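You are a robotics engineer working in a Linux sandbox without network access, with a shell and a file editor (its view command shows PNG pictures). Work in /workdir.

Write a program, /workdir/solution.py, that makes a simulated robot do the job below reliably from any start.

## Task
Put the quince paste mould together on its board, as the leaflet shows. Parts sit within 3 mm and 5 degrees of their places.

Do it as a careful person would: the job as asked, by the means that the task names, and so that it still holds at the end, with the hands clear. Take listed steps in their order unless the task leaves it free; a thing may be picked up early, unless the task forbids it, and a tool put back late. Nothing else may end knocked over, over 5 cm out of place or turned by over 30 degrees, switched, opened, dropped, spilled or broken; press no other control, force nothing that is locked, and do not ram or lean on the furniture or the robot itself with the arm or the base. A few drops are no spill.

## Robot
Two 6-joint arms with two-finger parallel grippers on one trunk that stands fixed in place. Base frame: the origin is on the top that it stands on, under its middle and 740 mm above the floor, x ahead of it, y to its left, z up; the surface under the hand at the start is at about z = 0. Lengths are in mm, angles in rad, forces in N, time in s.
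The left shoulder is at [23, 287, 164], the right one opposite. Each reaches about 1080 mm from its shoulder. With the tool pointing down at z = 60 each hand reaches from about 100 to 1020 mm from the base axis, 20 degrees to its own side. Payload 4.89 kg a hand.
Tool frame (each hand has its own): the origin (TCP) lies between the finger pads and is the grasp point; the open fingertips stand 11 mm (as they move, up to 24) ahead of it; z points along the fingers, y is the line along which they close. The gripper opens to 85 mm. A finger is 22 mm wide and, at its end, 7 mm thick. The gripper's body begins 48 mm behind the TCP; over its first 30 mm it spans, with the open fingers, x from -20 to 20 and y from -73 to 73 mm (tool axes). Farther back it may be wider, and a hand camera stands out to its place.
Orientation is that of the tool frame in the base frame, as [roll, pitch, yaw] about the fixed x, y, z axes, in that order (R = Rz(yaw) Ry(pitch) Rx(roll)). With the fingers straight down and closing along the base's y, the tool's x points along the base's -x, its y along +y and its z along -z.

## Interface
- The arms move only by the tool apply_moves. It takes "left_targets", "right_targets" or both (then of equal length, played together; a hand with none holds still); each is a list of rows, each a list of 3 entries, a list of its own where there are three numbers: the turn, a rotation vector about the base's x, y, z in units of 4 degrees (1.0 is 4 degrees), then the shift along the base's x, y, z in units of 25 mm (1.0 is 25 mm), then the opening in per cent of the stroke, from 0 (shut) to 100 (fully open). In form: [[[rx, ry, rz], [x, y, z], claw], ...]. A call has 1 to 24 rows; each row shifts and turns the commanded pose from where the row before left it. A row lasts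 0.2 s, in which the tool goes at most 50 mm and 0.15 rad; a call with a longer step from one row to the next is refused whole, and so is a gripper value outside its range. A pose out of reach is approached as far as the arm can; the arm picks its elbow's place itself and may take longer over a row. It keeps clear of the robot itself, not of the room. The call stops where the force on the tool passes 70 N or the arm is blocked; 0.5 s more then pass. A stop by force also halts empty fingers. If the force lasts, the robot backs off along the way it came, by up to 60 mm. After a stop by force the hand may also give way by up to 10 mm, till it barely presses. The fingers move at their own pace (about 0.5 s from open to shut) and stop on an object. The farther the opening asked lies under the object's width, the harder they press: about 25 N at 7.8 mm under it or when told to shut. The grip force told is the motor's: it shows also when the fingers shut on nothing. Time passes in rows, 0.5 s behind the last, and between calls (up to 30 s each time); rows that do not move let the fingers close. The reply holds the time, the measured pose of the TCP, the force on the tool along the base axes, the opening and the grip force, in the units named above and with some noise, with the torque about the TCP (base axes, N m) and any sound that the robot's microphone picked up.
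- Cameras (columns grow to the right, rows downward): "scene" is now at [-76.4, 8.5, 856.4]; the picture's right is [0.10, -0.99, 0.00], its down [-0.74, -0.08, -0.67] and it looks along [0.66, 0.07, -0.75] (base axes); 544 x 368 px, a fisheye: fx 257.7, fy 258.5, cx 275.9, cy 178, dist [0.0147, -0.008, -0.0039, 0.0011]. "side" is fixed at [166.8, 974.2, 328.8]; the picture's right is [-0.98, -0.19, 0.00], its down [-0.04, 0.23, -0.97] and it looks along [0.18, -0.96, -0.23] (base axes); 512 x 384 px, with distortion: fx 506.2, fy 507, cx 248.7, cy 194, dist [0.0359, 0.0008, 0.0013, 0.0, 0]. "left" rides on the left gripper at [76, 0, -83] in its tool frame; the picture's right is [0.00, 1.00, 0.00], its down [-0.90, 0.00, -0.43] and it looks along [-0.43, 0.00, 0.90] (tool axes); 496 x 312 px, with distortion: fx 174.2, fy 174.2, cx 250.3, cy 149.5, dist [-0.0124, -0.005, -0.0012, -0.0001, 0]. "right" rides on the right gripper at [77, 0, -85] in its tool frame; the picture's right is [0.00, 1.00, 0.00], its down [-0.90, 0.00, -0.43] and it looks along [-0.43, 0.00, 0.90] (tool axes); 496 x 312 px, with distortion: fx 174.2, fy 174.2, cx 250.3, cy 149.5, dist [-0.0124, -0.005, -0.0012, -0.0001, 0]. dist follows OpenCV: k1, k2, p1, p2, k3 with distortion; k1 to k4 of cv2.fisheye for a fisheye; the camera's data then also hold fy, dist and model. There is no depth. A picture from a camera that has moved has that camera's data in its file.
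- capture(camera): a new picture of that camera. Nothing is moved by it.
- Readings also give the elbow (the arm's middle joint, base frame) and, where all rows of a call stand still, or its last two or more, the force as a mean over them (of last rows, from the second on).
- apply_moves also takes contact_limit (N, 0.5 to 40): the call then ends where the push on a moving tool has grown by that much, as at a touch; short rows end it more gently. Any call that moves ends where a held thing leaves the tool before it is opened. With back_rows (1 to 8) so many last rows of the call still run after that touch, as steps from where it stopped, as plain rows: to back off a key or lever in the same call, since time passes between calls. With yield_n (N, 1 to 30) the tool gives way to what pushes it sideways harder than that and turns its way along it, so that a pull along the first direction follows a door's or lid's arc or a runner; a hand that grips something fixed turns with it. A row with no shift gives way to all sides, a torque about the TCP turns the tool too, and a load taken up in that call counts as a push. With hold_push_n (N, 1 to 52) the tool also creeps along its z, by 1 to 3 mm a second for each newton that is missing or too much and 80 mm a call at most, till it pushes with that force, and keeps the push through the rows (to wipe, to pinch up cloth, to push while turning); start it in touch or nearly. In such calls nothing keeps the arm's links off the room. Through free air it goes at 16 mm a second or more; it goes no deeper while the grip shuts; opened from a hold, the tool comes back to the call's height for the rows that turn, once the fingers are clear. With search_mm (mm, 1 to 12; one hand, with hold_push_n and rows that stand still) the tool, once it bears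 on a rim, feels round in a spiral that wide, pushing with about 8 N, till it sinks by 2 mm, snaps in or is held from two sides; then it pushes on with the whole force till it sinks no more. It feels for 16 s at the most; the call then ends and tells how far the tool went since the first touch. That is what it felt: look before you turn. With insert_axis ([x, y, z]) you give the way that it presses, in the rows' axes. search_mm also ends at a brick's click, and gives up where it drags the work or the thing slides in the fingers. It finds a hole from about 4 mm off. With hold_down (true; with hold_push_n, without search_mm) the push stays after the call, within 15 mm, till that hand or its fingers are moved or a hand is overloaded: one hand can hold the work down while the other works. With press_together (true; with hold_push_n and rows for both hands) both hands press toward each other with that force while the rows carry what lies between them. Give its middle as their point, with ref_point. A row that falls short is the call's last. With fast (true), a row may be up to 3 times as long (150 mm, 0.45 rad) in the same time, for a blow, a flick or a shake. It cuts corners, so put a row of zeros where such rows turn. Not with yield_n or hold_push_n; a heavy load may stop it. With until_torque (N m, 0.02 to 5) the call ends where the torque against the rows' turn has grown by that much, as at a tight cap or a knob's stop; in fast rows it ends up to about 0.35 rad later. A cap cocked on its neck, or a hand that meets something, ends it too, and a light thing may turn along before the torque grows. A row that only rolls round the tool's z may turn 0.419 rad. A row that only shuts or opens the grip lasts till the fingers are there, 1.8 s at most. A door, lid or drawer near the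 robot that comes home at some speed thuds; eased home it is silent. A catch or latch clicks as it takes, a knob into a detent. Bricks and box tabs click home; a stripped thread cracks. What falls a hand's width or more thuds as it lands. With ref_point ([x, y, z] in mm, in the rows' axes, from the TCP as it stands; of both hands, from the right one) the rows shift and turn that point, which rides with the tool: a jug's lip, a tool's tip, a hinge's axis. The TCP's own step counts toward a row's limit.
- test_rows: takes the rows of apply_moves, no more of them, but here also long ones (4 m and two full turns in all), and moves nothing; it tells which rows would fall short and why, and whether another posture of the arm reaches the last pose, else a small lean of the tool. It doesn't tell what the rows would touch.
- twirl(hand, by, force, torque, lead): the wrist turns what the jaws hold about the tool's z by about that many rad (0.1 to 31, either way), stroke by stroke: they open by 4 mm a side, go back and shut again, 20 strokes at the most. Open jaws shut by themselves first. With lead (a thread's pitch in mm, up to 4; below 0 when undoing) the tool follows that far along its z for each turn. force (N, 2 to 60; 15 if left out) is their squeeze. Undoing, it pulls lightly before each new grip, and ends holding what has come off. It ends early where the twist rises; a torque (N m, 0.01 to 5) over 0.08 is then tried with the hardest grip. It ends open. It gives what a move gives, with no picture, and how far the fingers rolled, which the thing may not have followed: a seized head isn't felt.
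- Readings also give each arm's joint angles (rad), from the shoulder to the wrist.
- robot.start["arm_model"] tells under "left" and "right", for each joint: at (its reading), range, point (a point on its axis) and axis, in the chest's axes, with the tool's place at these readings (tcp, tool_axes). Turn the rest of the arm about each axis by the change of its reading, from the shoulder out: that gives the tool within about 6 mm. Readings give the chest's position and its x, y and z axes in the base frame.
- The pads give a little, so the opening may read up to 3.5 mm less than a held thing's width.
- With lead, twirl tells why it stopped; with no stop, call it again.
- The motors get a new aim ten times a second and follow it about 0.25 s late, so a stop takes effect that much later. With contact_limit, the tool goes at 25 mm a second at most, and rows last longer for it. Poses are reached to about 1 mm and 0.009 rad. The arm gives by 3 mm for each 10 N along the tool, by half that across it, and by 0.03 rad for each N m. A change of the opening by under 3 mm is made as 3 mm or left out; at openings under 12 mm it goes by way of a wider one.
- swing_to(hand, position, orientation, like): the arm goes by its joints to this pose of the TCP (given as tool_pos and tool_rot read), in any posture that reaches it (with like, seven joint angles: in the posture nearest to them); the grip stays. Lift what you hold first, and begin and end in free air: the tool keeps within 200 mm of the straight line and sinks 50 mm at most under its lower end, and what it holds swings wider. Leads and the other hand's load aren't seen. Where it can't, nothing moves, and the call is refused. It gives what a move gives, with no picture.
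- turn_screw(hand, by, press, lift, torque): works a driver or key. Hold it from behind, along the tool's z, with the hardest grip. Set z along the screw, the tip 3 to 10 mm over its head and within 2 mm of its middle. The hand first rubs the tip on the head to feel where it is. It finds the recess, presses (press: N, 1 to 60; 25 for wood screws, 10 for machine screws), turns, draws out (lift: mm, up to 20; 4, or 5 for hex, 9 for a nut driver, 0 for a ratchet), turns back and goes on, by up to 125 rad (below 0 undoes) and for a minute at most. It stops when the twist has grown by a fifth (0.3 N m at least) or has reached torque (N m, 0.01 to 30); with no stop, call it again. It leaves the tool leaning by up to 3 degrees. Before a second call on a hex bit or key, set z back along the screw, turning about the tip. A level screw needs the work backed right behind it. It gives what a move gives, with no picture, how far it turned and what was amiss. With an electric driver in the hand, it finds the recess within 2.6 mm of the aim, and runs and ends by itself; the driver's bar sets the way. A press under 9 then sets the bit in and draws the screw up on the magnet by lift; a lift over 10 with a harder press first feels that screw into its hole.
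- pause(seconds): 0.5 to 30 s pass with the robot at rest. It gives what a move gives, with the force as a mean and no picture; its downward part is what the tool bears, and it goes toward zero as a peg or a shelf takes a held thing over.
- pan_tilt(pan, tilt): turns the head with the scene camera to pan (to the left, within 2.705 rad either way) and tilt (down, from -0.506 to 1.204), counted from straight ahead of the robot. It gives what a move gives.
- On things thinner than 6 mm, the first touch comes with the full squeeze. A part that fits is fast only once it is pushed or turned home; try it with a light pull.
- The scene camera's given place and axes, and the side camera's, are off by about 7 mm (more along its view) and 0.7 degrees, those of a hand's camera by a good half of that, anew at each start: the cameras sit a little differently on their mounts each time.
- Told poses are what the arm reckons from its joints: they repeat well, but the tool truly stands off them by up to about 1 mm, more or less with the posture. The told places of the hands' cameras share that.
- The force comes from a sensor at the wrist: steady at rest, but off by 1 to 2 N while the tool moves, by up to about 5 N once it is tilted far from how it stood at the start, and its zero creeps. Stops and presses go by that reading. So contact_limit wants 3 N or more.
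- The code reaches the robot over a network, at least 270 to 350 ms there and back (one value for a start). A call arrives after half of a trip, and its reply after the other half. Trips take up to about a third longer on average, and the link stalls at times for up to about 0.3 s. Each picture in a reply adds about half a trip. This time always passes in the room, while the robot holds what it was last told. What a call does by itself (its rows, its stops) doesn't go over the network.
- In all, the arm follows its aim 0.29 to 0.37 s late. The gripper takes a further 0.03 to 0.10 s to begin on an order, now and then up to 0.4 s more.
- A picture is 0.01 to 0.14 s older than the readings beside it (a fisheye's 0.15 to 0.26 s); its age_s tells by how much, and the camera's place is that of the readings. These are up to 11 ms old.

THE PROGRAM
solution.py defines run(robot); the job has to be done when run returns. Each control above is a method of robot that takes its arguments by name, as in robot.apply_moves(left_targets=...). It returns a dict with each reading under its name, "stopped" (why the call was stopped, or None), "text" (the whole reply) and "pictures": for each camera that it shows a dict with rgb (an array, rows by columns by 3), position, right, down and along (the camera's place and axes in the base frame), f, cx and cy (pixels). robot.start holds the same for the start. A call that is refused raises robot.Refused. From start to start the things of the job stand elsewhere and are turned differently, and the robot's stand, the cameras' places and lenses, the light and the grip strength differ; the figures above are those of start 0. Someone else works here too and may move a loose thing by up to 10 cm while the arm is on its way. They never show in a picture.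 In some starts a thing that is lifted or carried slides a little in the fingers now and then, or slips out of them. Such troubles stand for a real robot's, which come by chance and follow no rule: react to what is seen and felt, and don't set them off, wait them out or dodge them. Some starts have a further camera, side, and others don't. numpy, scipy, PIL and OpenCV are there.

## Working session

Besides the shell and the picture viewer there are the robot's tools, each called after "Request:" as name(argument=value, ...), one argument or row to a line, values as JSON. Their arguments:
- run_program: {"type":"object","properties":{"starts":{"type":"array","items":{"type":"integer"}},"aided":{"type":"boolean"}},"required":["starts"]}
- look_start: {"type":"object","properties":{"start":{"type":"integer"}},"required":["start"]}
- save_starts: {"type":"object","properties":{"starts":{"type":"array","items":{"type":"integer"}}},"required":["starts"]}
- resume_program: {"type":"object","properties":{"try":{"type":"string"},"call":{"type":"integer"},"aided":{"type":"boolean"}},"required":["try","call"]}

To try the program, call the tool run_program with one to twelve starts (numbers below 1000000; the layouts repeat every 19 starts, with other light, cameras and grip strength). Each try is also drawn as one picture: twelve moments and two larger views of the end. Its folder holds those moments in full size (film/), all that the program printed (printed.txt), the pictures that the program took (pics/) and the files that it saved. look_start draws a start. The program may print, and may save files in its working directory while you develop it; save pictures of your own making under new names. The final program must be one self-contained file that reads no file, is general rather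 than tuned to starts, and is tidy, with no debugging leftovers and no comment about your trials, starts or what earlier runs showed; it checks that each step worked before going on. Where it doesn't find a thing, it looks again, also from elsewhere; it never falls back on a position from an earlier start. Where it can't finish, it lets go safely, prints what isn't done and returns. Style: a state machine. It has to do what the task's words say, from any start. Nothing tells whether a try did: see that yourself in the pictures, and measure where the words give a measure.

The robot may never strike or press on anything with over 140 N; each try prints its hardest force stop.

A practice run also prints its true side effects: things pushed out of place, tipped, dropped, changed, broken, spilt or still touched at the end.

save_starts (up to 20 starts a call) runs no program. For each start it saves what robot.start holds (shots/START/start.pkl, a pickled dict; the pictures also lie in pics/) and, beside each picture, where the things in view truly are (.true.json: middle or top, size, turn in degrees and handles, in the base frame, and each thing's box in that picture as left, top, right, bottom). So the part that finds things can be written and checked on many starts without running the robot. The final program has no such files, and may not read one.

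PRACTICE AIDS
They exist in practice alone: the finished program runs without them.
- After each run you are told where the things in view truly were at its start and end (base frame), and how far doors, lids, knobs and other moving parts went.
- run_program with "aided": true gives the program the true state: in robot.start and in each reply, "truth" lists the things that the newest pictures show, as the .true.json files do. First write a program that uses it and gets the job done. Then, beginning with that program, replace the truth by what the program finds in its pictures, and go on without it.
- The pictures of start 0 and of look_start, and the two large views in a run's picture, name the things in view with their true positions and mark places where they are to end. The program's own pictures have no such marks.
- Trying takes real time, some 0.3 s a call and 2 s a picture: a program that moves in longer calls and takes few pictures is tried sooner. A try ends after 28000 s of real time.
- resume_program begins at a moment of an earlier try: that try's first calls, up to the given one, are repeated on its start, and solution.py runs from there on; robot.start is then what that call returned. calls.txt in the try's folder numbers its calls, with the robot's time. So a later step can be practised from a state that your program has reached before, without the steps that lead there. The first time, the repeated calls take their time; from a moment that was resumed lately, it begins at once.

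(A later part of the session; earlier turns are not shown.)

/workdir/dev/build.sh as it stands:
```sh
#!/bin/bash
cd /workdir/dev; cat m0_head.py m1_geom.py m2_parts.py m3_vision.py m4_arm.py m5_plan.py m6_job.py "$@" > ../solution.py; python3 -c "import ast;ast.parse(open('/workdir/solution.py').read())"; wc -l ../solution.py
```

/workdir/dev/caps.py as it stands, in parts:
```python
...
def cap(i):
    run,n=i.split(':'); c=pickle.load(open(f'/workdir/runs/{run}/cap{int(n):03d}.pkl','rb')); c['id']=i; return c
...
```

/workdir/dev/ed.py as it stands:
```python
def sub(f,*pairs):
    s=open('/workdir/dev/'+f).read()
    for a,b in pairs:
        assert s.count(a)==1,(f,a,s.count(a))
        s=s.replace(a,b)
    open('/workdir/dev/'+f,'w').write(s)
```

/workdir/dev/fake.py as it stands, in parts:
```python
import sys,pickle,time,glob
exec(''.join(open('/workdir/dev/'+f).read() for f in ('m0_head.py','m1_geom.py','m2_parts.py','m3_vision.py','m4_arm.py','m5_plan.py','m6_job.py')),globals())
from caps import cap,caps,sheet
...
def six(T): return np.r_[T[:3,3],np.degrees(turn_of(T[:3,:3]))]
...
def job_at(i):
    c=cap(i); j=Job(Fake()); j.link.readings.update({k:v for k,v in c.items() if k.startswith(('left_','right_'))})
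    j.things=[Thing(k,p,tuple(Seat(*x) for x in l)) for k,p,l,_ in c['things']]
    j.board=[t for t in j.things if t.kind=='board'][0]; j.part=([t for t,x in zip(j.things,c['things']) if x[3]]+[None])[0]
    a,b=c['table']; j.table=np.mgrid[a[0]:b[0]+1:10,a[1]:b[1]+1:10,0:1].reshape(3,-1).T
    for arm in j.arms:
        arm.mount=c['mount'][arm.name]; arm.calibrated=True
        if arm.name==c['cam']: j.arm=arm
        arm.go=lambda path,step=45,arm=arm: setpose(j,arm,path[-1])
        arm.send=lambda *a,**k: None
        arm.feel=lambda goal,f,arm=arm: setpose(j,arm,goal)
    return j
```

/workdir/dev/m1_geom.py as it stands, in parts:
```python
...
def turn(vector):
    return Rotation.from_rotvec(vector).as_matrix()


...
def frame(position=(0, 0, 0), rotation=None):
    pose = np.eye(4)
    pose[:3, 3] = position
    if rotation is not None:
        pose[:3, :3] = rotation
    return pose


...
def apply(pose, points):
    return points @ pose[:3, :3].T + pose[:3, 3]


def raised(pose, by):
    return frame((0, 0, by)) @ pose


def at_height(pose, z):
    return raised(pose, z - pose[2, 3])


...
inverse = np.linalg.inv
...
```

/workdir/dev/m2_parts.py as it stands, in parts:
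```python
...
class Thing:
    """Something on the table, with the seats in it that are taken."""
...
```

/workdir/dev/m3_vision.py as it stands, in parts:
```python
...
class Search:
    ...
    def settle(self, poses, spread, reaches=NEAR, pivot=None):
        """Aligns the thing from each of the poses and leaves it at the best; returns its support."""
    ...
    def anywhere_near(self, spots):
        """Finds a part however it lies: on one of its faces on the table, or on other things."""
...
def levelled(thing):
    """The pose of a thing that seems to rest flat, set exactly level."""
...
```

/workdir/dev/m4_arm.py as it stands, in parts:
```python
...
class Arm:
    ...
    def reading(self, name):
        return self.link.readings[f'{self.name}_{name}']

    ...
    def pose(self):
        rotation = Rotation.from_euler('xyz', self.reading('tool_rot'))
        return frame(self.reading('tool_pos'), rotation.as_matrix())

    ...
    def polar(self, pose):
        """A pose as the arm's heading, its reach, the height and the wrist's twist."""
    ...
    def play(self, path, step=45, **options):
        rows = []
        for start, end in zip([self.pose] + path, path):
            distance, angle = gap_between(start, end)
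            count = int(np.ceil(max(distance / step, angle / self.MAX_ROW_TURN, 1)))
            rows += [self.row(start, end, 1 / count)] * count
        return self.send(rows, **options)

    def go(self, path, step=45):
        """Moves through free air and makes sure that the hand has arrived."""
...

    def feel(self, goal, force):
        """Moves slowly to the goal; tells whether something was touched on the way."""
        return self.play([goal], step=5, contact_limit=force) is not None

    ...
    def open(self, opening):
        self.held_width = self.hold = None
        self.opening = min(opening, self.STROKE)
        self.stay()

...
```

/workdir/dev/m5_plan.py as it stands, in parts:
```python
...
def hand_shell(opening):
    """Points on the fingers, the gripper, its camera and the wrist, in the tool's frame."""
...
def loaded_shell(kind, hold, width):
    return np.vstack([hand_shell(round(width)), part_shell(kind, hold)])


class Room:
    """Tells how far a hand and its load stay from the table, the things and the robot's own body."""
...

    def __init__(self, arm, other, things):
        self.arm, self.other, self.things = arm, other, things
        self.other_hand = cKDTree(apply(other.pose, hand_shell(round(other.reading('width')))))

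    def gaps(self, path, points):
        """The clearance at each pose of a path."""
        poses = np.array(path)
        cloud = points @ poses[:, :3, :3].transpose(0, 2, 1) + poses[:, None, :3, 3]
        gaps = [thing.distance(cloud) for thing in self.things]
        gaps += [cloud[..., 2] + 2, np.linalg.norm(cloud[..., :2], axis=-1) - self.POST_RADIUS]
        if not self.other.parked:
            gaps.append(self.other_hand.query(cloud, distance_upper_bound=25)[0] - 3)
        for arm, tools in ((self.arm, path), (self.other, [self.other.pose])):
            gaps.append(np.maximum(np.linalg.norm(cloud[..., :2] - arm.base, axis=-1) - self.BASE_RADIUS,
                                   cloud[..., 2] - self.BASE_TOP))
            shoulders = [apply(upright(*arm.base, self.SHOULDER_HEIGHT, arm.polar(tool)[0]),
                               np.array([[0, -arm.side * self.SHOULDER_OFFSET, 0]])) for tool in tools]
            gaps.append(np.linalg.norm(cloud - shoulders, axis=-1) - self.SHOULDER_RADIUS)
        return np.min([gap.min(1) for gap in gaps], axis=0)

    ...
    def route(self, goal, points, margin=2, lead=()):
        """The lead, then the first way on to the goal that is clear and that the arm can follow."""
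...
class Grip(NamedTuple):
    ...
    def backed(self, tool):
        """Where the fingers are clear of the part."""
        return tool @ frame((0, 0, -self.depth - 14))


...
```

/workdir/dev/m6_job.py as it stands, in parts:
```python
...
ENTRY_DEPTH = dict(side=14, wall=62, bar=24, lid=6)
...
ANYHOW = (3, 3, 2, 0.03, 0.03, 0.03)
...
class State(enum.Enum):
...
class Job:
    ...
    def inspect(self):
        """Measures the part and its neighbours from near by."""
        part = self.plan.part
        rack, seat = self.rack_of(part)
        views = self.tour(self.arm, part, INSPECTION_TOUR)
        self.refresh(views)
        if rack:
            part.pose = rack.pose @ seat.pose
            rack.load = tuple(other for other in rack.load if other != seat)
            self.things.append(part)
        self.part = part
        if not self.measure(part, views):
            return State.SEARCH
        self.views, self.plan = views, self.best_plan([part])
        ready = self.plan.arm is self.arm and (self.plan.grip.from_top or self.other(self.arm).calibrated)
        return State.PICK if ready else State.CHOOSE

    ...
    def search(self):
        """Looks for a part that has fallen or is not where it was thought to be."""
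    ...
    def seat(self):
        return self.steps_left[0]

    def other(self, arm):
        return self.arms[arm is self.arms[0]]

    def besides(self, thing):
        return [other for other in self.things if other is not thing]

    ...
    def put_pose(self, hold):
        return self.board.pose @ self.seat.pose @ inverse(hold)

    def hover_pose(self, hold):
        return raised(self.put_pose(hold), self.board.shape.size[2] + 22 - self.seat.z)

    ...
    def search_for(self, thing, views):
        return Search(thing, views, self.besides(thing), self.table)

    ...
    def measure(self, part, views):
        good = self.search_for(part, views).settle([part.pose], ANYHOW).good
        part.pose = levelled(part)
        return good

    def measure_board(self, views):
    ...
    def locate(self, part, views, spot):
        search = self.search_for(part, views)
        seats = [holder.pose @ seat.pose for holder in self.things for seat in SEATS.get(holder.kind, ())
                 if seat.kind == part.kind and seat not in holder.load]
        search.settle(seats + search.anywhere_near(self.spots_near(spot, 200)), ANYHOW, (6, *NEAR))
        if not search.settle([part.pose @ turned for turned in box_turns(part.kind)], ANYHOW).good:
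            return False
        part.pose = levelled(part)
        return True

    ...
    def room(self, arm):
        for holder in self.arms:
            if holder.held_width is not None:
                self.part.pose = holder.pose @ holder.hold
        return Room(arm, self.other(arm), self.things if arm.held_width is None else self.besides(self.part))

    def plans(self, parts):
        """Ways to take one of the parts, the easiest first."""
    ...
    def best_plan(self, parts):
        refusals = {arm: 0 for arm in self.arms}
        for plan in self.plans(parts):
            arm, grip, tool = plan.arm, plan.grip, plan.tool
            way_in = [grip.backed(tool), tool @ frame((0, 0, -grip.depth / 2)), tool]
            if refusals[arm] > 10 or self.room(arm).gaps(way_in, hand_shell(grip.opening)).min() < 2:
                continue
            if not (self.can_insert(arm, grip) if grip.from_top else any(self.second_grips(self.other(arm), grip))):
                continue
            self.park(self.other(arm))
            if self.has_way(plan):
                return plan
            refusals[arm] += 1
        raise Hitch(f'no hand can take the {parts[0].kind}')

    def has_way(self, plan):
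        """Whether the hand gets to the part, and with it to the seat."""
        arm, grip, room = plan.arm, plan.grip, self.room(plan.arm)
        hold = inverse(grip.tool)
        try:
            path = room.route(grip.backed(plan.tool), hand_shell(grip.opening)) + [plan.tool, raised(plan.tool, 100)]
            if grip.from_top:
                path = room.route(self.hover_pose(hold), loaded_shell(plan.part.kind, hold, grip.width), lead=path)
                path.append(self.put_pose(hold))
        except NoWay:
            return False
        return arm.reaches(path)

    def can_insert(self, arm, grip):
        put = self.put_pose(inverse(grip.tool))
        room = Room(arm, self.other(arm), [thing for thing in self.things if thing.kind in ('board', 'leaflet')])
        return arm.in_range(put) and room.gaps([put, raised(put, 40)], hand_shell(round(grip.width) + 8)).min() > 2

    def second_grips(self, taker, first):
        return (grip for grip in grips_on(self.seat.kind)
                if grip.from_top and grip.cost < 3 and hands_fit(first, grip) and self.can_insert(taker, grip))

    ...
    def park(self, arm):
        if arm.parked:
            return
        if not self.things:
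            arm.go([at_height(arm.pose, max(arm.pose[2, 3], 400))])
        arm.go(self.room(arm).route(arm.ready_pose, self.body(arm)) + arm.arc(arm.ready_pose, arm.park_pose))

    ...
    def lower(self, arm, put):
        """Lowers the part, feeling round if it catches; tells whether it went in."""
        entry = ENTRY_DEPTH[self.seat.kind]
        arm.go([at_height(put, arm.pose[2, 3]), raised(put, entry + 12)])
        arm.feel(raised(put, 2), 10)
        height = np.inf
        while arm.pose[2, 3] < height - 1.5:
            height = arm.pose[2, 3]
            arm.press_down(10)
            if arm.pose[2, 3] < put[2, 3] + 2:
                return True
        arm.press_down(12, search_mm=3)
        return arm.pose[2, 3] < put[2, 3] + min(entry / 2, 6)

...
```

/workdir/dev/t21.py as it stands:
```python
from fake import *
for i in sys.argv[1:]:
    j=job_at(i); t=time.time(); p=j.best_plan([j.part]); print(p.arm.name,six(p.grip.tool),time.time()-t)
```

View /workdir/v/a.png

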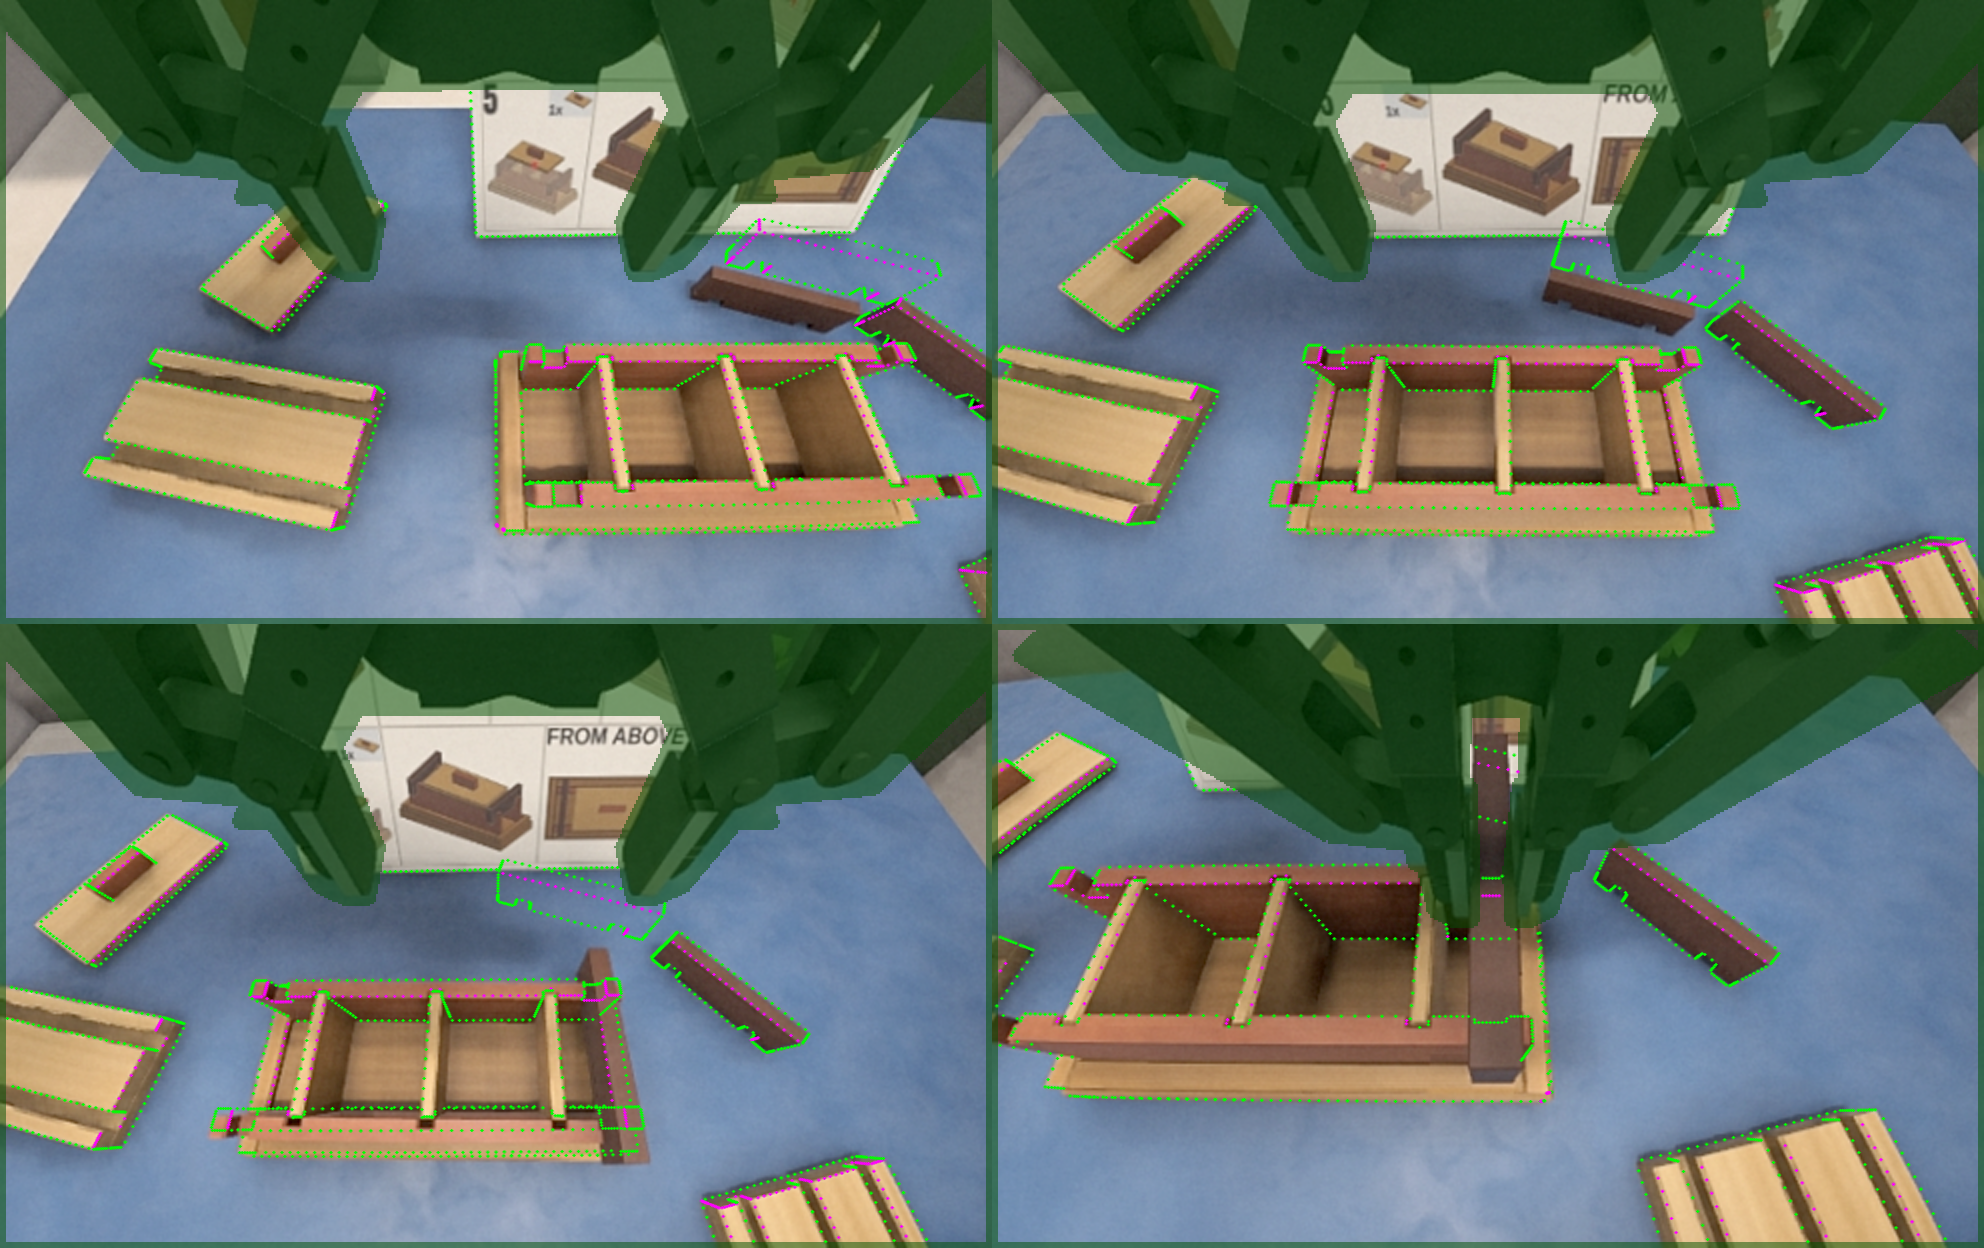

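```bash
cd /workdir/dev; cat ins.py; for r in 018 019 020 021; do python3 ins.py $r | grep -E "bar"; done | cut -c1-200
```

```text
import sys,re,glob
for r in sorted(sum([glob.glob(f'/workdir/runs/{a}*') for a in sys.argv[1:]],[])):
    zs=[];hold=[];st=''
    for l in open(r+'/log.txt'):
        w=l.split()
        if w[1].isupper(): st=w[1]; zs=[]; hold=[]
        if st!='INSERT': continue
        if w[1]=='move':
            m=re.findall(r'\[([^\]]*)\]',l.split('} ')[1]); zs.append(('S' if 'search' in l else 'P' if 'hold_push' in l else 'F',float(m[0].split()[2]),m[1]))
        elif ' n=1' in l: hold.append(re.sub(r' +',' ',' '.join(w[4:6])+' '+l[l.index(' d ')+3:].strip()))
        if w[1]=='lowered':
            e=[float(x) for x in re.search(r'\[(.*)\]',l)[1].split()]; z0=zs[-1][1]-e[2]
            print(r[-2:],w[2],w[3][0],e,'slid',w[-1],' '.join(f'{k}{z-z0:.1f}' for k,z,f in zs),'|',hold[0].replace(' tilt',' t'),'| B',hold[1][:13]); zs=[]; hold=[]
40 bar T [-0.5, -0.1, -0.3] slid 0.2 P-0.3 | c=0.71 e=0.84 [ 0.3 1.2 -0.2 0. -0.1 0. ] err [ 0.1 -1.3 -0.5] t 1 | B c=0.91 e=0.89
40 bar T [-0.5, -0.3, -0.4] slid 0.5 P-0.4 | c=0.70 e=0.86 [-0.1 -0. -0.5 0. -0. 0. ] err [-0.5 0.5 -0.8] t 0 | B c=0.91 e=0.83
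43 bar T [-0.2, -0.2, 0.3] slid -0.6 P0.3 | c=0.75 e=0.87 [ 2.3 -0.2 0.6 0. -0.1 -0. ] err [-1.1 0.1 0. ] t 0 | B c=0.84 e=0.94
43 bar T [-0.3, 0.2, -0.1] slid -0.2 P-0.1 | c=0.76 e=0.86 [ 0.4 -0.3 0.2 0. -0.1 -0. ] err [-1.6 0.3 -0.2] t 0 | B c=0.92 e=0.91
46 bar T [0.1, 0.2, -1.3] slid 1.3 P-1.3 | c=0.64 e=0.82 [ 0.3 -0.9 -1.3 0. 0.1 -0.2] err [ 1.8 -1.8 -1.5] t 1 | B c=0.90 e=0.85
46 bar T [-0.5, -0.2, -0.1] slid -0.2 P-0.1 | c=0.71 e=0.80 [ 0.8 -1.3 0.2 -0. -0.1 -0.1] err [ 1.9 -1.5 0.1] t 2 | B c=0.89 e=0.80
48 bar T [0.2, -0.2, -1.0] slid 1.0 P-1.0 | c=0.67 e=0.89 [ 0.4 -0.1 -1. 0. 0.1 -0. ] err [ 0.3 0.2 -1.3] t 1 | B c=0.89 e=0.87
48 bar T [-0.4, 0.1, -0.9] slid 1.2 P-0.9 | c=0.67 e=0.82 [-0.4 -0.5 -1.2 -0. 0.2 -0. ] err [-0.9 -0.4 -0.5] t 0 | B c=0.87 e=0.90
41 bar T [-0.5, 0.3, 0.2] slid 0.2 P0.2 | c=0.70 e=0.88 [ 0.2 -0.3 -0.2 -0. -0.1 -0. ] err [-0.8 -0.3 -0.3] t 0 | B c=0.92 e=0.85
41 bar T [0.5, 0.6, -2.0] slid -0.2 F7.1 P6.3 S-2.0 | c=0.68 e=0.87 [ 0.4 0.5 0.2 -0. -0.1 -0.1] err [-0.4 -0.2 -0.1] t 0 | B c=0.90 e=0.87
42 bar T [0.2, 0.2, -0.5] slid 0.0 P-0.5 | c=0.73 e=0.84 [-0.2 0.6 -0. -0. 0. 0. ] err [ 0.1 -0.1 -0.3] t 1 | B c=0.86 e=0.86
42 bar T [-1.4, -1.7, 3.2] slid 1.2 P3.1 S3.2 | c=0.62 e=0.89 [ 0.3 1. -1.2 0. -0.2 -0.1] err [ 0.2 -0.6 -0.4] t 1 | B c=0.88 e=0.90
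43 bar T [0.1, -0.8, 0.3] slid -0.1 P0.3 | c=0.76 e=0.89 [ 1.7 0.1 0.1 0. -0.2 0.1] err [-2.5 -0. 0.5] t 1 | B c=0.83 e=0.92
43 bar T [-0.6, -0.2, -1.1] slid 0.4 P-1.1 | c=0.74 e=0.88 [ 0.5 0.3 -0.4 0. -0.1 -0.1] err [-1.6 0. -0.3] t 1 | B c=0.91 e=0.92
44 bar T [-0.6, -0.1, 0.7] slid -0.2 P0.7 | c=0.72 e=0.75 [ 0.5 -0.1 0.2 0. 0.1 0.1] err [ 0.1 -0.7 1.3] t 1 | B c=0.87 e=0.86
44 bar T [-0.2, -0.1, -0.8] slid 0.4 P-0.8 | c=0.68 e=0.89 [ 1.7 0.3 -0.4 0. -0.2 0. ] err [-0.7 -0.7 -0.3] t 0 | B c=0.91 e=0.91
49 bar T [1.4, 0.3, 0.2] slid -0.3 P0.2 | c=0.72 e=0.85 [ 1.2 0.3 0.3 0. -0.1 0.1] err [1.2 0.7 0.8] t 1 | B c=0.90 e=0.88
49 bar T [-0.2, -0.9, -0.7] slid 0.3 P-0.7 | c=0.72 e=0.91 [ 0. 0.1 -0.3 0. -0.1 0.1] err [ 0.2 0.2 -0.5] t 0 | B c=0.89 e=0.89
51 bar T [0.4, 0.4, 0.0] slid -0.1 P0.0 | c=0.71 e=0.81 [ 0.4 0.1 0.1 -0. 0.1 -0.1] err [-0.1 0.6 0. ] t 0 | B c=0.92 e=0.91
51 bar T [-0.0, 0.5, -0.4] slid 2.9 P-0.4 | c=0.74 e=0.78 [ 0.6 0.6 -1.6 0. -0.1 0. ] err [-0.1 -0.2 0.7] t 0 | B c=0.87 e=0.76
53 bar T [-0.4, 0.2, -1.1] slid 0.6 P-1.1 | c=0.75 e=0.86 [-1.1 1.3 -0.6 0. -0. 0.1] err [ 0.7 -1.5 -1.1] t 0 | B c=0.83 e=0.89
53 bar T [-0.2, -0.1, 0.6] slid 27.0 P0.6 | c=0.71 e=0.77 [ 0.2 -1. -1.4 -0. 0.5 0.1] err [-0.6 1.3 -0.1] t 1 | B c=0.84 e=0.84
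54 bar T [-0.4, -0.9, 4.5] slid 0.5 F7.8 P7.0 S4.5 | c=0.71 e=0.86 [-0.5 0.2 -0.5 0. 0.2 0.1] err [-0.5 0.4 -0.5] t 1 | B c=0.90 e=0.91
55 bar T [-1.7, -1.1, -0.8] slid -0.2 F11.0 P10.9 S-0.8 | c=0.72 e=0.88 [ 0. -0. 0.2 -0. -0. 0. ] err [ 0.7 0. -0.8] t 0 | B c=0.92 e=0.86
55 bar T [-0.0, -0.1, 0.5] slid -0.7 P0.5 | c=0.67 e=0.87 [-0.4 0.3 0.7 -0. -0. -0. ] err [-1.4 0.1 -0.9] t 0 | B c=0.89 e=0.88
```

```bash
cd /workdir/dev; for k in side wall lid; do python3 ins.py 018 019 020 021 | grep -E " $k " | wc -l;  python3 ins.py 018 019 020 021 | grep -E " $k " | grep -E "F[0-9]|S-?[0-9]| F \[" | cut -d'|' -f1; done
cat > t23.py <<'E'
from fake import *
j=job_at(sys.argv[1]); part=j.part or [t for t in j.things if t.kind==j.seat.kind][0]
n=0
for plan in j.plans([part]):
    arm,grip,tool=plan.arm,plan.grip,plan.tool
    way_in=[grip.backed(tool), tool @ frame((0, 0, -grip.depth / 2)), tool]
    g=j.room(arm).gaps(way_in,hand_shell(grip.opening)).min()
    if g<2: continue
    if not (j.can_insert(arm, grip) if grip.from_top else any(j.second_grips(j.other(arm), grip))): continue
    j.park(j.other(arm)); t=time.time()
    print(arm.name,round(plan.cost,1),grip.from_top,six(grip.tool),arm.polar(tool)*(57.3,1,1,57.3),round(g,1),j.has_way(plan),round(time.time()-t,1)); n+=1
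    if n>int(sys.argv[2]): break
E
python3 t23.py 021_start52:86 40
```

```text
38
42 side T [-2.7, -0.7, -1.4] slid 2.0 F9.4 P4.5 S-1.4 
42 side T [1.9, -1.1, -1.4] slid 5.2 F-0.1 P-0.2 S-1.4 
43 side T [0.3, -0.8, 0.1] slid -0.1 F10.5 P5.9 S0.1 
44 side T [-1.7, -0.5, -0.9] slid 0.2 F4.7 P4.7 S-0.9 
44 side T [0.4, 0.5, -5.1] slid -0.2 F9.6 P3.8 S-5.1 
46 side T [0.1, 0.2, 0.1] slid 0.3 F8.8 P6.4 S0.1 
48 side T [1.4, -0.2, -2.7] slid 2.8 F2.8 P2.8 S-2.7 
51 side T [1.5, 0.1, -0.6] slid -0.1 P4.7 S-0.6 
51 side T [2.4, 0.3, 0.8] slid 0.9 F6.6 P6.5 S0.8 
41 side T [-0.3, 0.2, -1.0] slid -0.1 F10.7 P5.1 P5.1 S-1.0 
42 side T [-1.1, -1.9, -2.5] slid 8.1 P5.1 S-2.5 
42 side T [-0.9, -0.6, -2.3] slid 3.8 F6.3 P-2.3 
43 side T [0.4, -0.7, 2.0] slid 4.0 F6.2 P2.0 
49 side T [1.8, 0.7, -1.6] slid 2.2 F9.4 P4.0 P4.0 S-1.6 
49 side T [2.0, -0.8, 0.6] slid 1.0 F6.3 P6.3 S0.6 
52 side T [0.0, 1.5, 0.4] slid 1.3 P2.9 S0.4 
55 side T [2.0, -0.3, 0.5] slid -0.2 F6.1 P6.1 S0.5 
55 side T [-0.4, 0.2, 1.7] slid -0.8 F5.9 P1.7 
47
46 wall T [2.2, 1.9, -3.2] slid 0.2 F57.1 P49.3 S-3.2 
46 wall T [2.9, 1.5, -2.3] slid 5.5 F-0.9 P-1.0 S-2.3 
51 wall T [1.4, 0.1, -2.3] slid -0.4 F57.5 P46.8 S-2.3 
42 wall T [-0.1, -0.5, -0.6] slid -0.3 F58.3 P48.5 P40.2 P31.5 P22.0 P11.9 P3.2 P-0.6 
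16
43 lid F [-3.9, -0.3, 5.8] slid -0.1 F6.4 P6.1 S5.8 
43 lid F [-3.6, -0.7, 5.6] slid -0.2 F6.1 P6.1 S5.6 
43 lid F [-3.3, -0.9, 5.8] slid -0.3 F6.2 P6.1 S5.8 
48 lid F [3.0, 0.4, 4.5] slid -0.3 P5.3 S4.5 
48 lid F [-1.7, -0.5, 4.5] slid -1.3 F5.7 P5.7 S4.5 
48 lid F [2.7, 0.9, 5.3] slid -0.7 F6.0 P5.7 S5.3 
right 3.3 True [  0.    0.   54.4 180.    0.    0. ] [ 49.7 529.7 117.1 -71.2] 7.0 False 0.0
right 3.4 True [  0.    0.   54.4 180.    0.    0. ] [ 49.7 529.7 117.1 108.8] 7.0 False 0.1
right 3.6 True [  0.    0.   54.4   0.  180.    0. ] [ 49.7 529.7 117.1 -71.2] 7.0 False 0.0
right 3.6 True [  0.    0.   54.4   0.  180.    0. ] [ 49.7 529.7 117.1 108.8] 7.0 False 0.1
right 3.9 True [-12.    0.   54.4 180.    0.    0. ] [ 48.9 530.2 126.1 -70.4] 7.0 False 0.0
right 3.9 True [ 12.    0.   54.4 180.    0.    0. ] [ 50.5 529.3 108.  -72. ] 7.0 False 0.0
right 4.0 True [-12.    0.   54.4 180.    0.    0. ] [ 50.5 529.3 108.  108. ] 7.0 False 0.1
right 4.0 True [ 12.    0.   54.4 180.    0.    0. ] [ 48.9 530.2 126.1 109.6] 7.0 False 0.1
right 4.2 True [ 12.    0.   54.4   0.  180.    0. ] [ 48.9 530.2 126.1 -70.4] 7.0 False 0.0
right 4.2 True [-12.    0.   54.4   0.  180.    0. ] [ 50.5 529.3 108.  -72. ] 7.0 False 0.0
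right 4.2 True [ 12.    0.   54.4   0.  180.    0. ] [ 50.5 529.3 108.  108. ] 7.0 False 0.1
right 4.2 True [ -8.4   0.   56.7 177.3   0.   31.3] [ 49.3 529.8 124.9 -70.4] 7.0 False 0.0
right 4.2 True [-12.    0.   54.4   0.  180.    0. ] [ 48.9 530.2 126.1 109.6] 7.0 False 0.1
right 4.3 True [  8.4   0.   56.7 177.3   0.  -31.3] [ 49.3 529.8 124.9 109.6] 7.0 False 0.1
right 4.5 True [   8.4    0.    56.7   -0.  -160.    -0. ] [ 49.3 529.8 124.9 -70.4] 7.0 False 0.0
right 4.6 True [ -8.4   0.   56.7   0.  160.    0. ] [ 49.3 529.8 124.9 109.6] 7.0 False 0.1
right 4.8 True [  3.6   0.   56.7 177.3   0.   31.3] [ 50.1 529.3 115.8 -71.2] 7.0 False 0.0
right 4.9 True [  0.    0.   54.4 180.    0.    0. ] [ 49.8 533.6 117.  -75.5] 2.2 False 0.1
right 4.9 True [ -3.6   0.   56.7 177.3   0.  -31.3] [ 50.1 529.3 115.8 108.8] 7.0 False 0.1
right 4.9 True [  0.    0.   54.4 180.    0.    0. ] [ 49.5 525.8 116.7 -66.8] 2.2 False 0.0
right 5.0 True [  0.    0.   54.4 180.    0.    0. ] [ 49.8 533.6 117.  104.5] 2.2 False 0.1
right 5.0 True [  0.    0.   54.4 180.    0.    0. ] [ 49.5 525.8 116.7 113.2] 2.2 False 0.1
right 5.1 True [  -3.6    0.    56.7   -0.  -160.    -0. ] [ 50.1 529.3 115.8 -71.2] 7.0 False 0.0
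right 5.2 True [  0.    0.   54.4   0.  180.    0. ] [ 49.8 533.6 117.  -75.5] 2.2 False 0.0
right 5.2 True [  3.6   0.   56.7   0.  160.    0. ] [ 50.1 529.3 115.8 108.8] 7.0 False 0.1
right 5.2 True [  0.    0.   54.4   0.  180.    0. ] [ 49.5 525.8 116.7 -66.8] 2.2 False 0.0
right 5.2 True [  0.    0.   54.4   0.  180.    0. ] [ 49.8 533.6 117.  104.5] 2.2 False 0.1
right 5.3 True [  0.    0.   66.8 180.    0.    0. ] [ 50.6 528.5 125.2 -72.1] 7.0 False 0.0
right 5.3 True [  0.    0.   54.4   0.  180.    0. ] [ 49.5 525.8 116.7 113.2] 2.2 False 0.1
right 5.4 True [  0.    0.   66.8 180.    0.    0. ] [ 50.6 528.5 125.2 107.9] 7.0 False 0.1
right 5.5 True [-12.    0.   54.4 180.    0.    0. ] [ 49.  534.1 126.1 -74.7] 2.2 False 0.0
right 5.5 True [ 12.    0.   54.4 180.    0.    0. ] [ 50.6 533.2 108.  -76.3] 2.2 False 0.0
right 5.5 True [-12.    0.   54.4 180.    0.    0. ] [ 48.7 526.3 125.8 -66. ] 2.2 False 0.0
right 5.5 True [ 12.    0.   54.4 180.    0.    0. ] [ 50.3 525.4 107.7 -67.6] 2.2 False 0.0
right 5.6 True [-12.    0.   54.4 180.    0.    0. ] [ 50.6 533.2 108.  103.7] 2.2 False 0.1
right 5.6 True [ 12.    0.   54.4 180.    0.    0. ] [ 49.  534.1 126.1 105.3] 2.2 False 0.1
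right 5.6 True [  0.    0.   66.8   0.  180.    0. ] [ 50.6 528.5 125.2 -72.1] 7.0 False 0.0
right 5.6 True [-12.    0.   54.4 180.    0.    0. ] [ 50.3 525.4 107.7 112.4] 2.2 False 0.1
right 5.6 True [ 12.    0.   54.4 180.    0.    0. ] [ 48.7 526.3 125.8 114. ] 2.2 False 0.1
right 5.6 True [  0.    0.   66.8   0.  180.    0. ] [ 50.6 528.5 125.2 107.9] 7.0 False 0.1
right 5.8 True [ 12.    0.   54.4   0.  180.    0. ] [ 49.  534.1 126.1 -74.7] 2.2 False 0.1
```

```bash
cd /workdir/dev; cat > e1.py <<'E'
from ed import sub
sub('m5_plan.py',
('''    def __init__(self, arm, other, things):
        self.arm, self.other, self.things = arm, other, things
        self.other_hand = cKDTree(apply(other.pose, hand_shell(round(other.reading('width')))))
''','''    def __init__(self, arm, other, things, other_parks=False):
        self.arm, self.other, self.things = arm, other, things
        self.other_pose, self.other_hand = other.park_pose, None
        if not (other_parks or other.parked):
            self.other_pose = other.pose
            self.other_hand = cKDTree(apply(other.pose, hand_shell(round(other.reading('width')))))
'''),
("        if not self.other.parked:\n            gaps.append","        if self.other_hand:\n            gaps.append"),
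("(self.other, [self.other.pose])","(self.other, [self.other_pose])"))
sub('m4_arm.py',
('''    def feel(self, goal, force):
        """Moves slowly to the goal; tells whether something was touched on the way."""
        return self.play([goal], step=5, contact_limit=force) is not None''','''    def feel(self, goal, force, step=5):
        """Moves slowly to the goal; tells whether something was touched on the way."""
        return self.play([goal], step, contact_limit=force) is not None'''))
sub('m6_job.py',
('''        refusals = {arm: 0 for arm in self.arms}
''','''        refusals = {arm: 0 for arm in self.arms}
        rooms = {arm: Room(arm, self.other(arm), self.things, other_parks=True) for arm in self.arms}
'''),
("self.room(arm).gaps(way_in,","rooms[arm].gaps(way_in,"),
('''        arm, grip, room = plan.arm, plan.grip, self.room(plan.arm)
        hold = inverse(grip.tool)
        try:
            path = room.route(grip.backed(plan.tool), hand_shell(grip.opening)) + [plan.tool, raised(plan.tool, 100)]
            if grip.from_top:
                path = room.route(self.hover_pose(hold), loaded_shell(plan.part.kind, hold, grip.width), lead=path)
                path.append(self.put_pose(hold))
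''','''        arm, grip, hold = plan.arm, plan.grip, inverse(plan.grip.tool)
        try:
            path = self.room(arm).route(grip.backed(plan.tool), hand_shell(grip.opening))
            path += [plan.tool, raised(plan.tool, 100)]
            if grip.from_top:
                room = Room(arm, self.other(arm), self.besides(plan.part))
                path = room.route(self.hover_pose(hold), loaded_shell(plan.part.kind, hold, grip.width), lead=path)
                path.append(self.put_pose(hold))
'''),
('''        room = Room(arm, self.other(arm), [thing for thing in self.things if thing.kind in ('board', 'leaflet')])
''','''        fixtures = [thing for thing in self.things if thing.kind in ('board', 'leaflet')]
        room = Room(arm, self.other(arm), fixtures, other_parks=True)
'''),
('''        """Lowers the part, feeling round if it catches; tells whether it went in."""
        entry = ENTRY_DEPTH[self.seat.kind]
        arm.go([at_height(put, arm.pose[2, 3]), raised(put, entry + 12)])
        arm.feel(raised(put, 2), 10)
        height = np.inf
''','''        """Lowers the part and tells whether it went in. Where it catches, it is tried a little farther
        along its length, then pressed, then felt round with."""
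        entry, along = ENTRY_DEPTH[self.seat.kind], (self.board.pose @ self.seat.pose)[:3, 0]
        arm.go([at_height(put, arm.pose[2, 3]), raised(put, entry + 10)])
        for shift in (0, 1.2, -1.2, 2.4, -2.4, 0):
            goal = frame(shift * along) @ put
            arm.go([at_height(goal, min(arm.pose[2, 3] + 5, put[2, 3] + entry + 10))])
            arm.feel(raised(goal, 2), 5, step=2)
            if arm.pose[2, 3] < put[2, 3] + 4:
                break
        height = np.inf
'''),
("put[2, 3] + min(entry / 2, 6)","put[2, 3] + 3"),
('''        if not self.measure(part, views):
            return State.SEARCH
''','''        if not self.measure(part, views).sure and not self.locate(part, views, part.middle):
            return State.SEARCH
'''),
('''        good = self.search_for(part, views).settle([part.pose], ANYHOW).good
        part.pose = levelled(part)
        return good
''','''        support = self.search_for(part, views).settle([part.pose], ANYHOW)
        part.pose = levelled(part)
        return support
'''),
("search.settle(seats + search.anywhere_near(","search.settle([part.pose] + seats + search.anywhere_near("),
)
E
python3 e1.py; sed -i 's/arm.feel=lambda goal,f,arm=arm/arm.feel=lambda goal,f,step=5,arm=arm/' fake.py; python3 t21.py 021_start52:86; cat > t24.py <<'E'
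from fake import *
j=job_at('021_start54:87'); c=cap('021_start54:87'); j.part=Thing('bar',j.board.pose@j.seat.pose@frame((0,0,6),turn([0,.11,0]))); j.things.append(j.part); p=j.best_plan([j.part]); print(p.arm.name,six(p.grip.tool))
E
python3 t24.py
cat > t25.py <<'E'
import re,glob,sys,collections
d=collections.defaultdict(list)
for r in sorted(sum([glob.glob(f'/workdir/runs/{a}*') for a in sys.argv[1:]],[])):
    st='';last=None
    for l in open(r+'/log.txt'):
        w=l.split()
        if w[1].isupper():
            if st=='INSPECT' and last: d[last[0]].append(last[1])
            st=w[1];last=None
        elif ' n=1 ' in l: last=(w[1],round(float(w[4][2:])+float(w[5][2:]),2))
for k,v in d.items(): print(k,sorted(v)[:14],len(v))
E
python3 t25.py 019 020 021
```

```text
right [  0.    0.   54.4 180.    0.    0. ] 0.5930075645446777
left [  0.    0.   44.4   0.  180.    0. ]
side [0.63, 1.01, 1.02, 1.13, 1.17, 1.32, 1.32, 1.33, 1.41, 1.43, 1.51, 1.54, 1.54, 1.56] 66
wall [0.84, 1.05, 1.3, 1.32, 1.33, 1.34, 1.35, 1.35, 1.36, 1.36, 1.38, 1.39, 1.39, 1.39] 67
bar [1.65, 1.68, 1.68, 1.68, 1.69, 1.7, 1.7, 1.71, 1.71, 1.72, 1.72, 1.72, 1.72, 1.73] 26
lid [1.86, 1.88, 1.88, 1.88, 1.88, 1.88, 1.89, 1.89, 1.89, 1.89, 1.89, 1.89, 1.89] 13
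```

```bash
cd /workdir/dev; cat > t25.py <<'E'
import re,glob,sys,collections
for r in sorted(sum([glob.glob(f'/workdir/runs/{a}*') for a in sys.argv[1:]],[])):
    st='';last=None;cp=None
    for l in open(r+'/log.txt'):
        w=l.split()
        if w[1]=='cap': cp=w[2]
        if w[1].isupper():
            if st in('INSPECT','CHECK') and last and last[1]<1.3: print(r[-11:],cp,st,last[2][:170])
            st=w[1];last=None
        elif ' n=1 ' in l: last=(w[1],round(float(w[4][2:])+float(w[5][2:]),2),re.sub(' +',' ',l.strip()))
E
python3 t25.py 019 020 021
```

```text
019_start41 43 INSPECT 375 side n=1 v=2 c=0.54 e=0.47 m=3593 x=648 at [225.1 -38. 41.5] d [-0.8 0.2 -0.3 0.1 0.8 -0.5] err [ 4.1 -18. 6.5] tilt 0
019_start42 20 INSPECT 203 wall n=1 v=2 c=0.19 e=0.65 m=249 x=158 at [ 295.4 -266.7 41.2] d [-0.3 1.4 -1.3 -0.5 0.2 0. ] err [ 1.4 6.3 -1.8] tilt 0
019_start45 8 INSPECT 70 side n=1 v=2 c=0.24 e=0.39 m=1335 x=518 at [290.9 302.4 45.3] d [-1.2 0.8 -1.7 0.5 2.5 1. ] err [-6.1 -9.6 -1.7] tilt 0
019_start45 20 INSPECT 164 side n=1 v=2 c=0.54 e=0.48 m=2445 x=447 at [302.3 330.3 20.6] d [-0.7 -0.8 0.2 -5. -0.4 -0. ] err [ 5.3 18.3 -26.4] tilt 0
019_start45 29 INSPECT 243 side n=1 v=2 c=0.58 e=0.59 m=4346 x=664 at [355.1 324. 17.2] d [-3.1 -1.1 2.8 -0.3 1.8 0.5] err [ 4.1 -1. -17.8] tilt 0
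019_start45 45 INSPECT 346 side n=1 v=2 c=0.57 e=0.56 m=4086 x=668 at [355.3 323.2 16.3] d [-3.1 -1. 3.9 -0.2 1.3 0.3] err [ 4.3 -1.8 -18.7] tilt 0
020_start44 10 CHECK 109 side n=1 v=1 c=0.32 e=0.90 m=2012 x=224 at [168.6 0.4 54.8] d [-0.6 -0.1 -0.2 -0.4 -0.3 0.1] err [ 0.6 0.4 -0.2] tilt 0
020_start44 15 CHECK 156 side n=1 v=2 c=0.49 e=0.77 m=4849 x=409 at [251.4 0.8 54.4] d [-0.5 0.3 -0.6 -0.1 0.1 0. ] err [-0.6 0.8 -0.6] tilt 0
020_start44 65 CHECK 658 lid n=1 v=1 c=0.02 e=0.92 m=962 x=320 at [209.3 0.9 103.7] d [-0.2 -3. 0.7 0.3 -0.1 0.1] err [-0.7 -0.1 0.7] tilt 0
021_start52 18 CHECK 177 side n=1 v=2 c=0.41 e=0.81 m=4236 x=412 at [353.4 -0.1 54.5] d [-0.3 0.1 -0.5 -0.1 0.3 0.1] err [-0.6 -0.1 -0.5] tilt 0
021_start53 35 INSPECT 333 wall n=1 v=2 c=0.40 e=0.65 m=343 x=145 at [ 178.1 -205.4 43.9] d [-0. 0.4 1.4 0.6 -0.5 -0.5] err [0.1 0.6 0.9] tilt 0
```

```bash
cd /workdir/dev; cat > e2.py <<'E'
from ed import sub
sub('m6_job.py',
('''        if not self.measure(part, views).sure and not self.locate(part, views, part.middle):
''','''        if not self.measure(part, views):
'''),
('''        support = self.search_for(part, views).settle([part.pose], ANYHOW)
        part.pose = levelled(part)
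        return support
''','''        good = self.search_for(part, views).settle([part.pose], ANYHOW).good
        part.pose = levelled(part)
        return good
'''),
("search.settle([part.pose] + seats + search.anywhere_near(","search.settle(seats + search.anywhere_near("))
E
python3 e2.py; ./build.sh d7_dev.py; python3 -c "
for s in (57,58,64,65,66,69,75,59,67): print(s,s%19)"
```

```text
1591 ../solution.py
57 0
58 1
64 7
65 8
66 9
69 12
75 18
59 2
67 10
```

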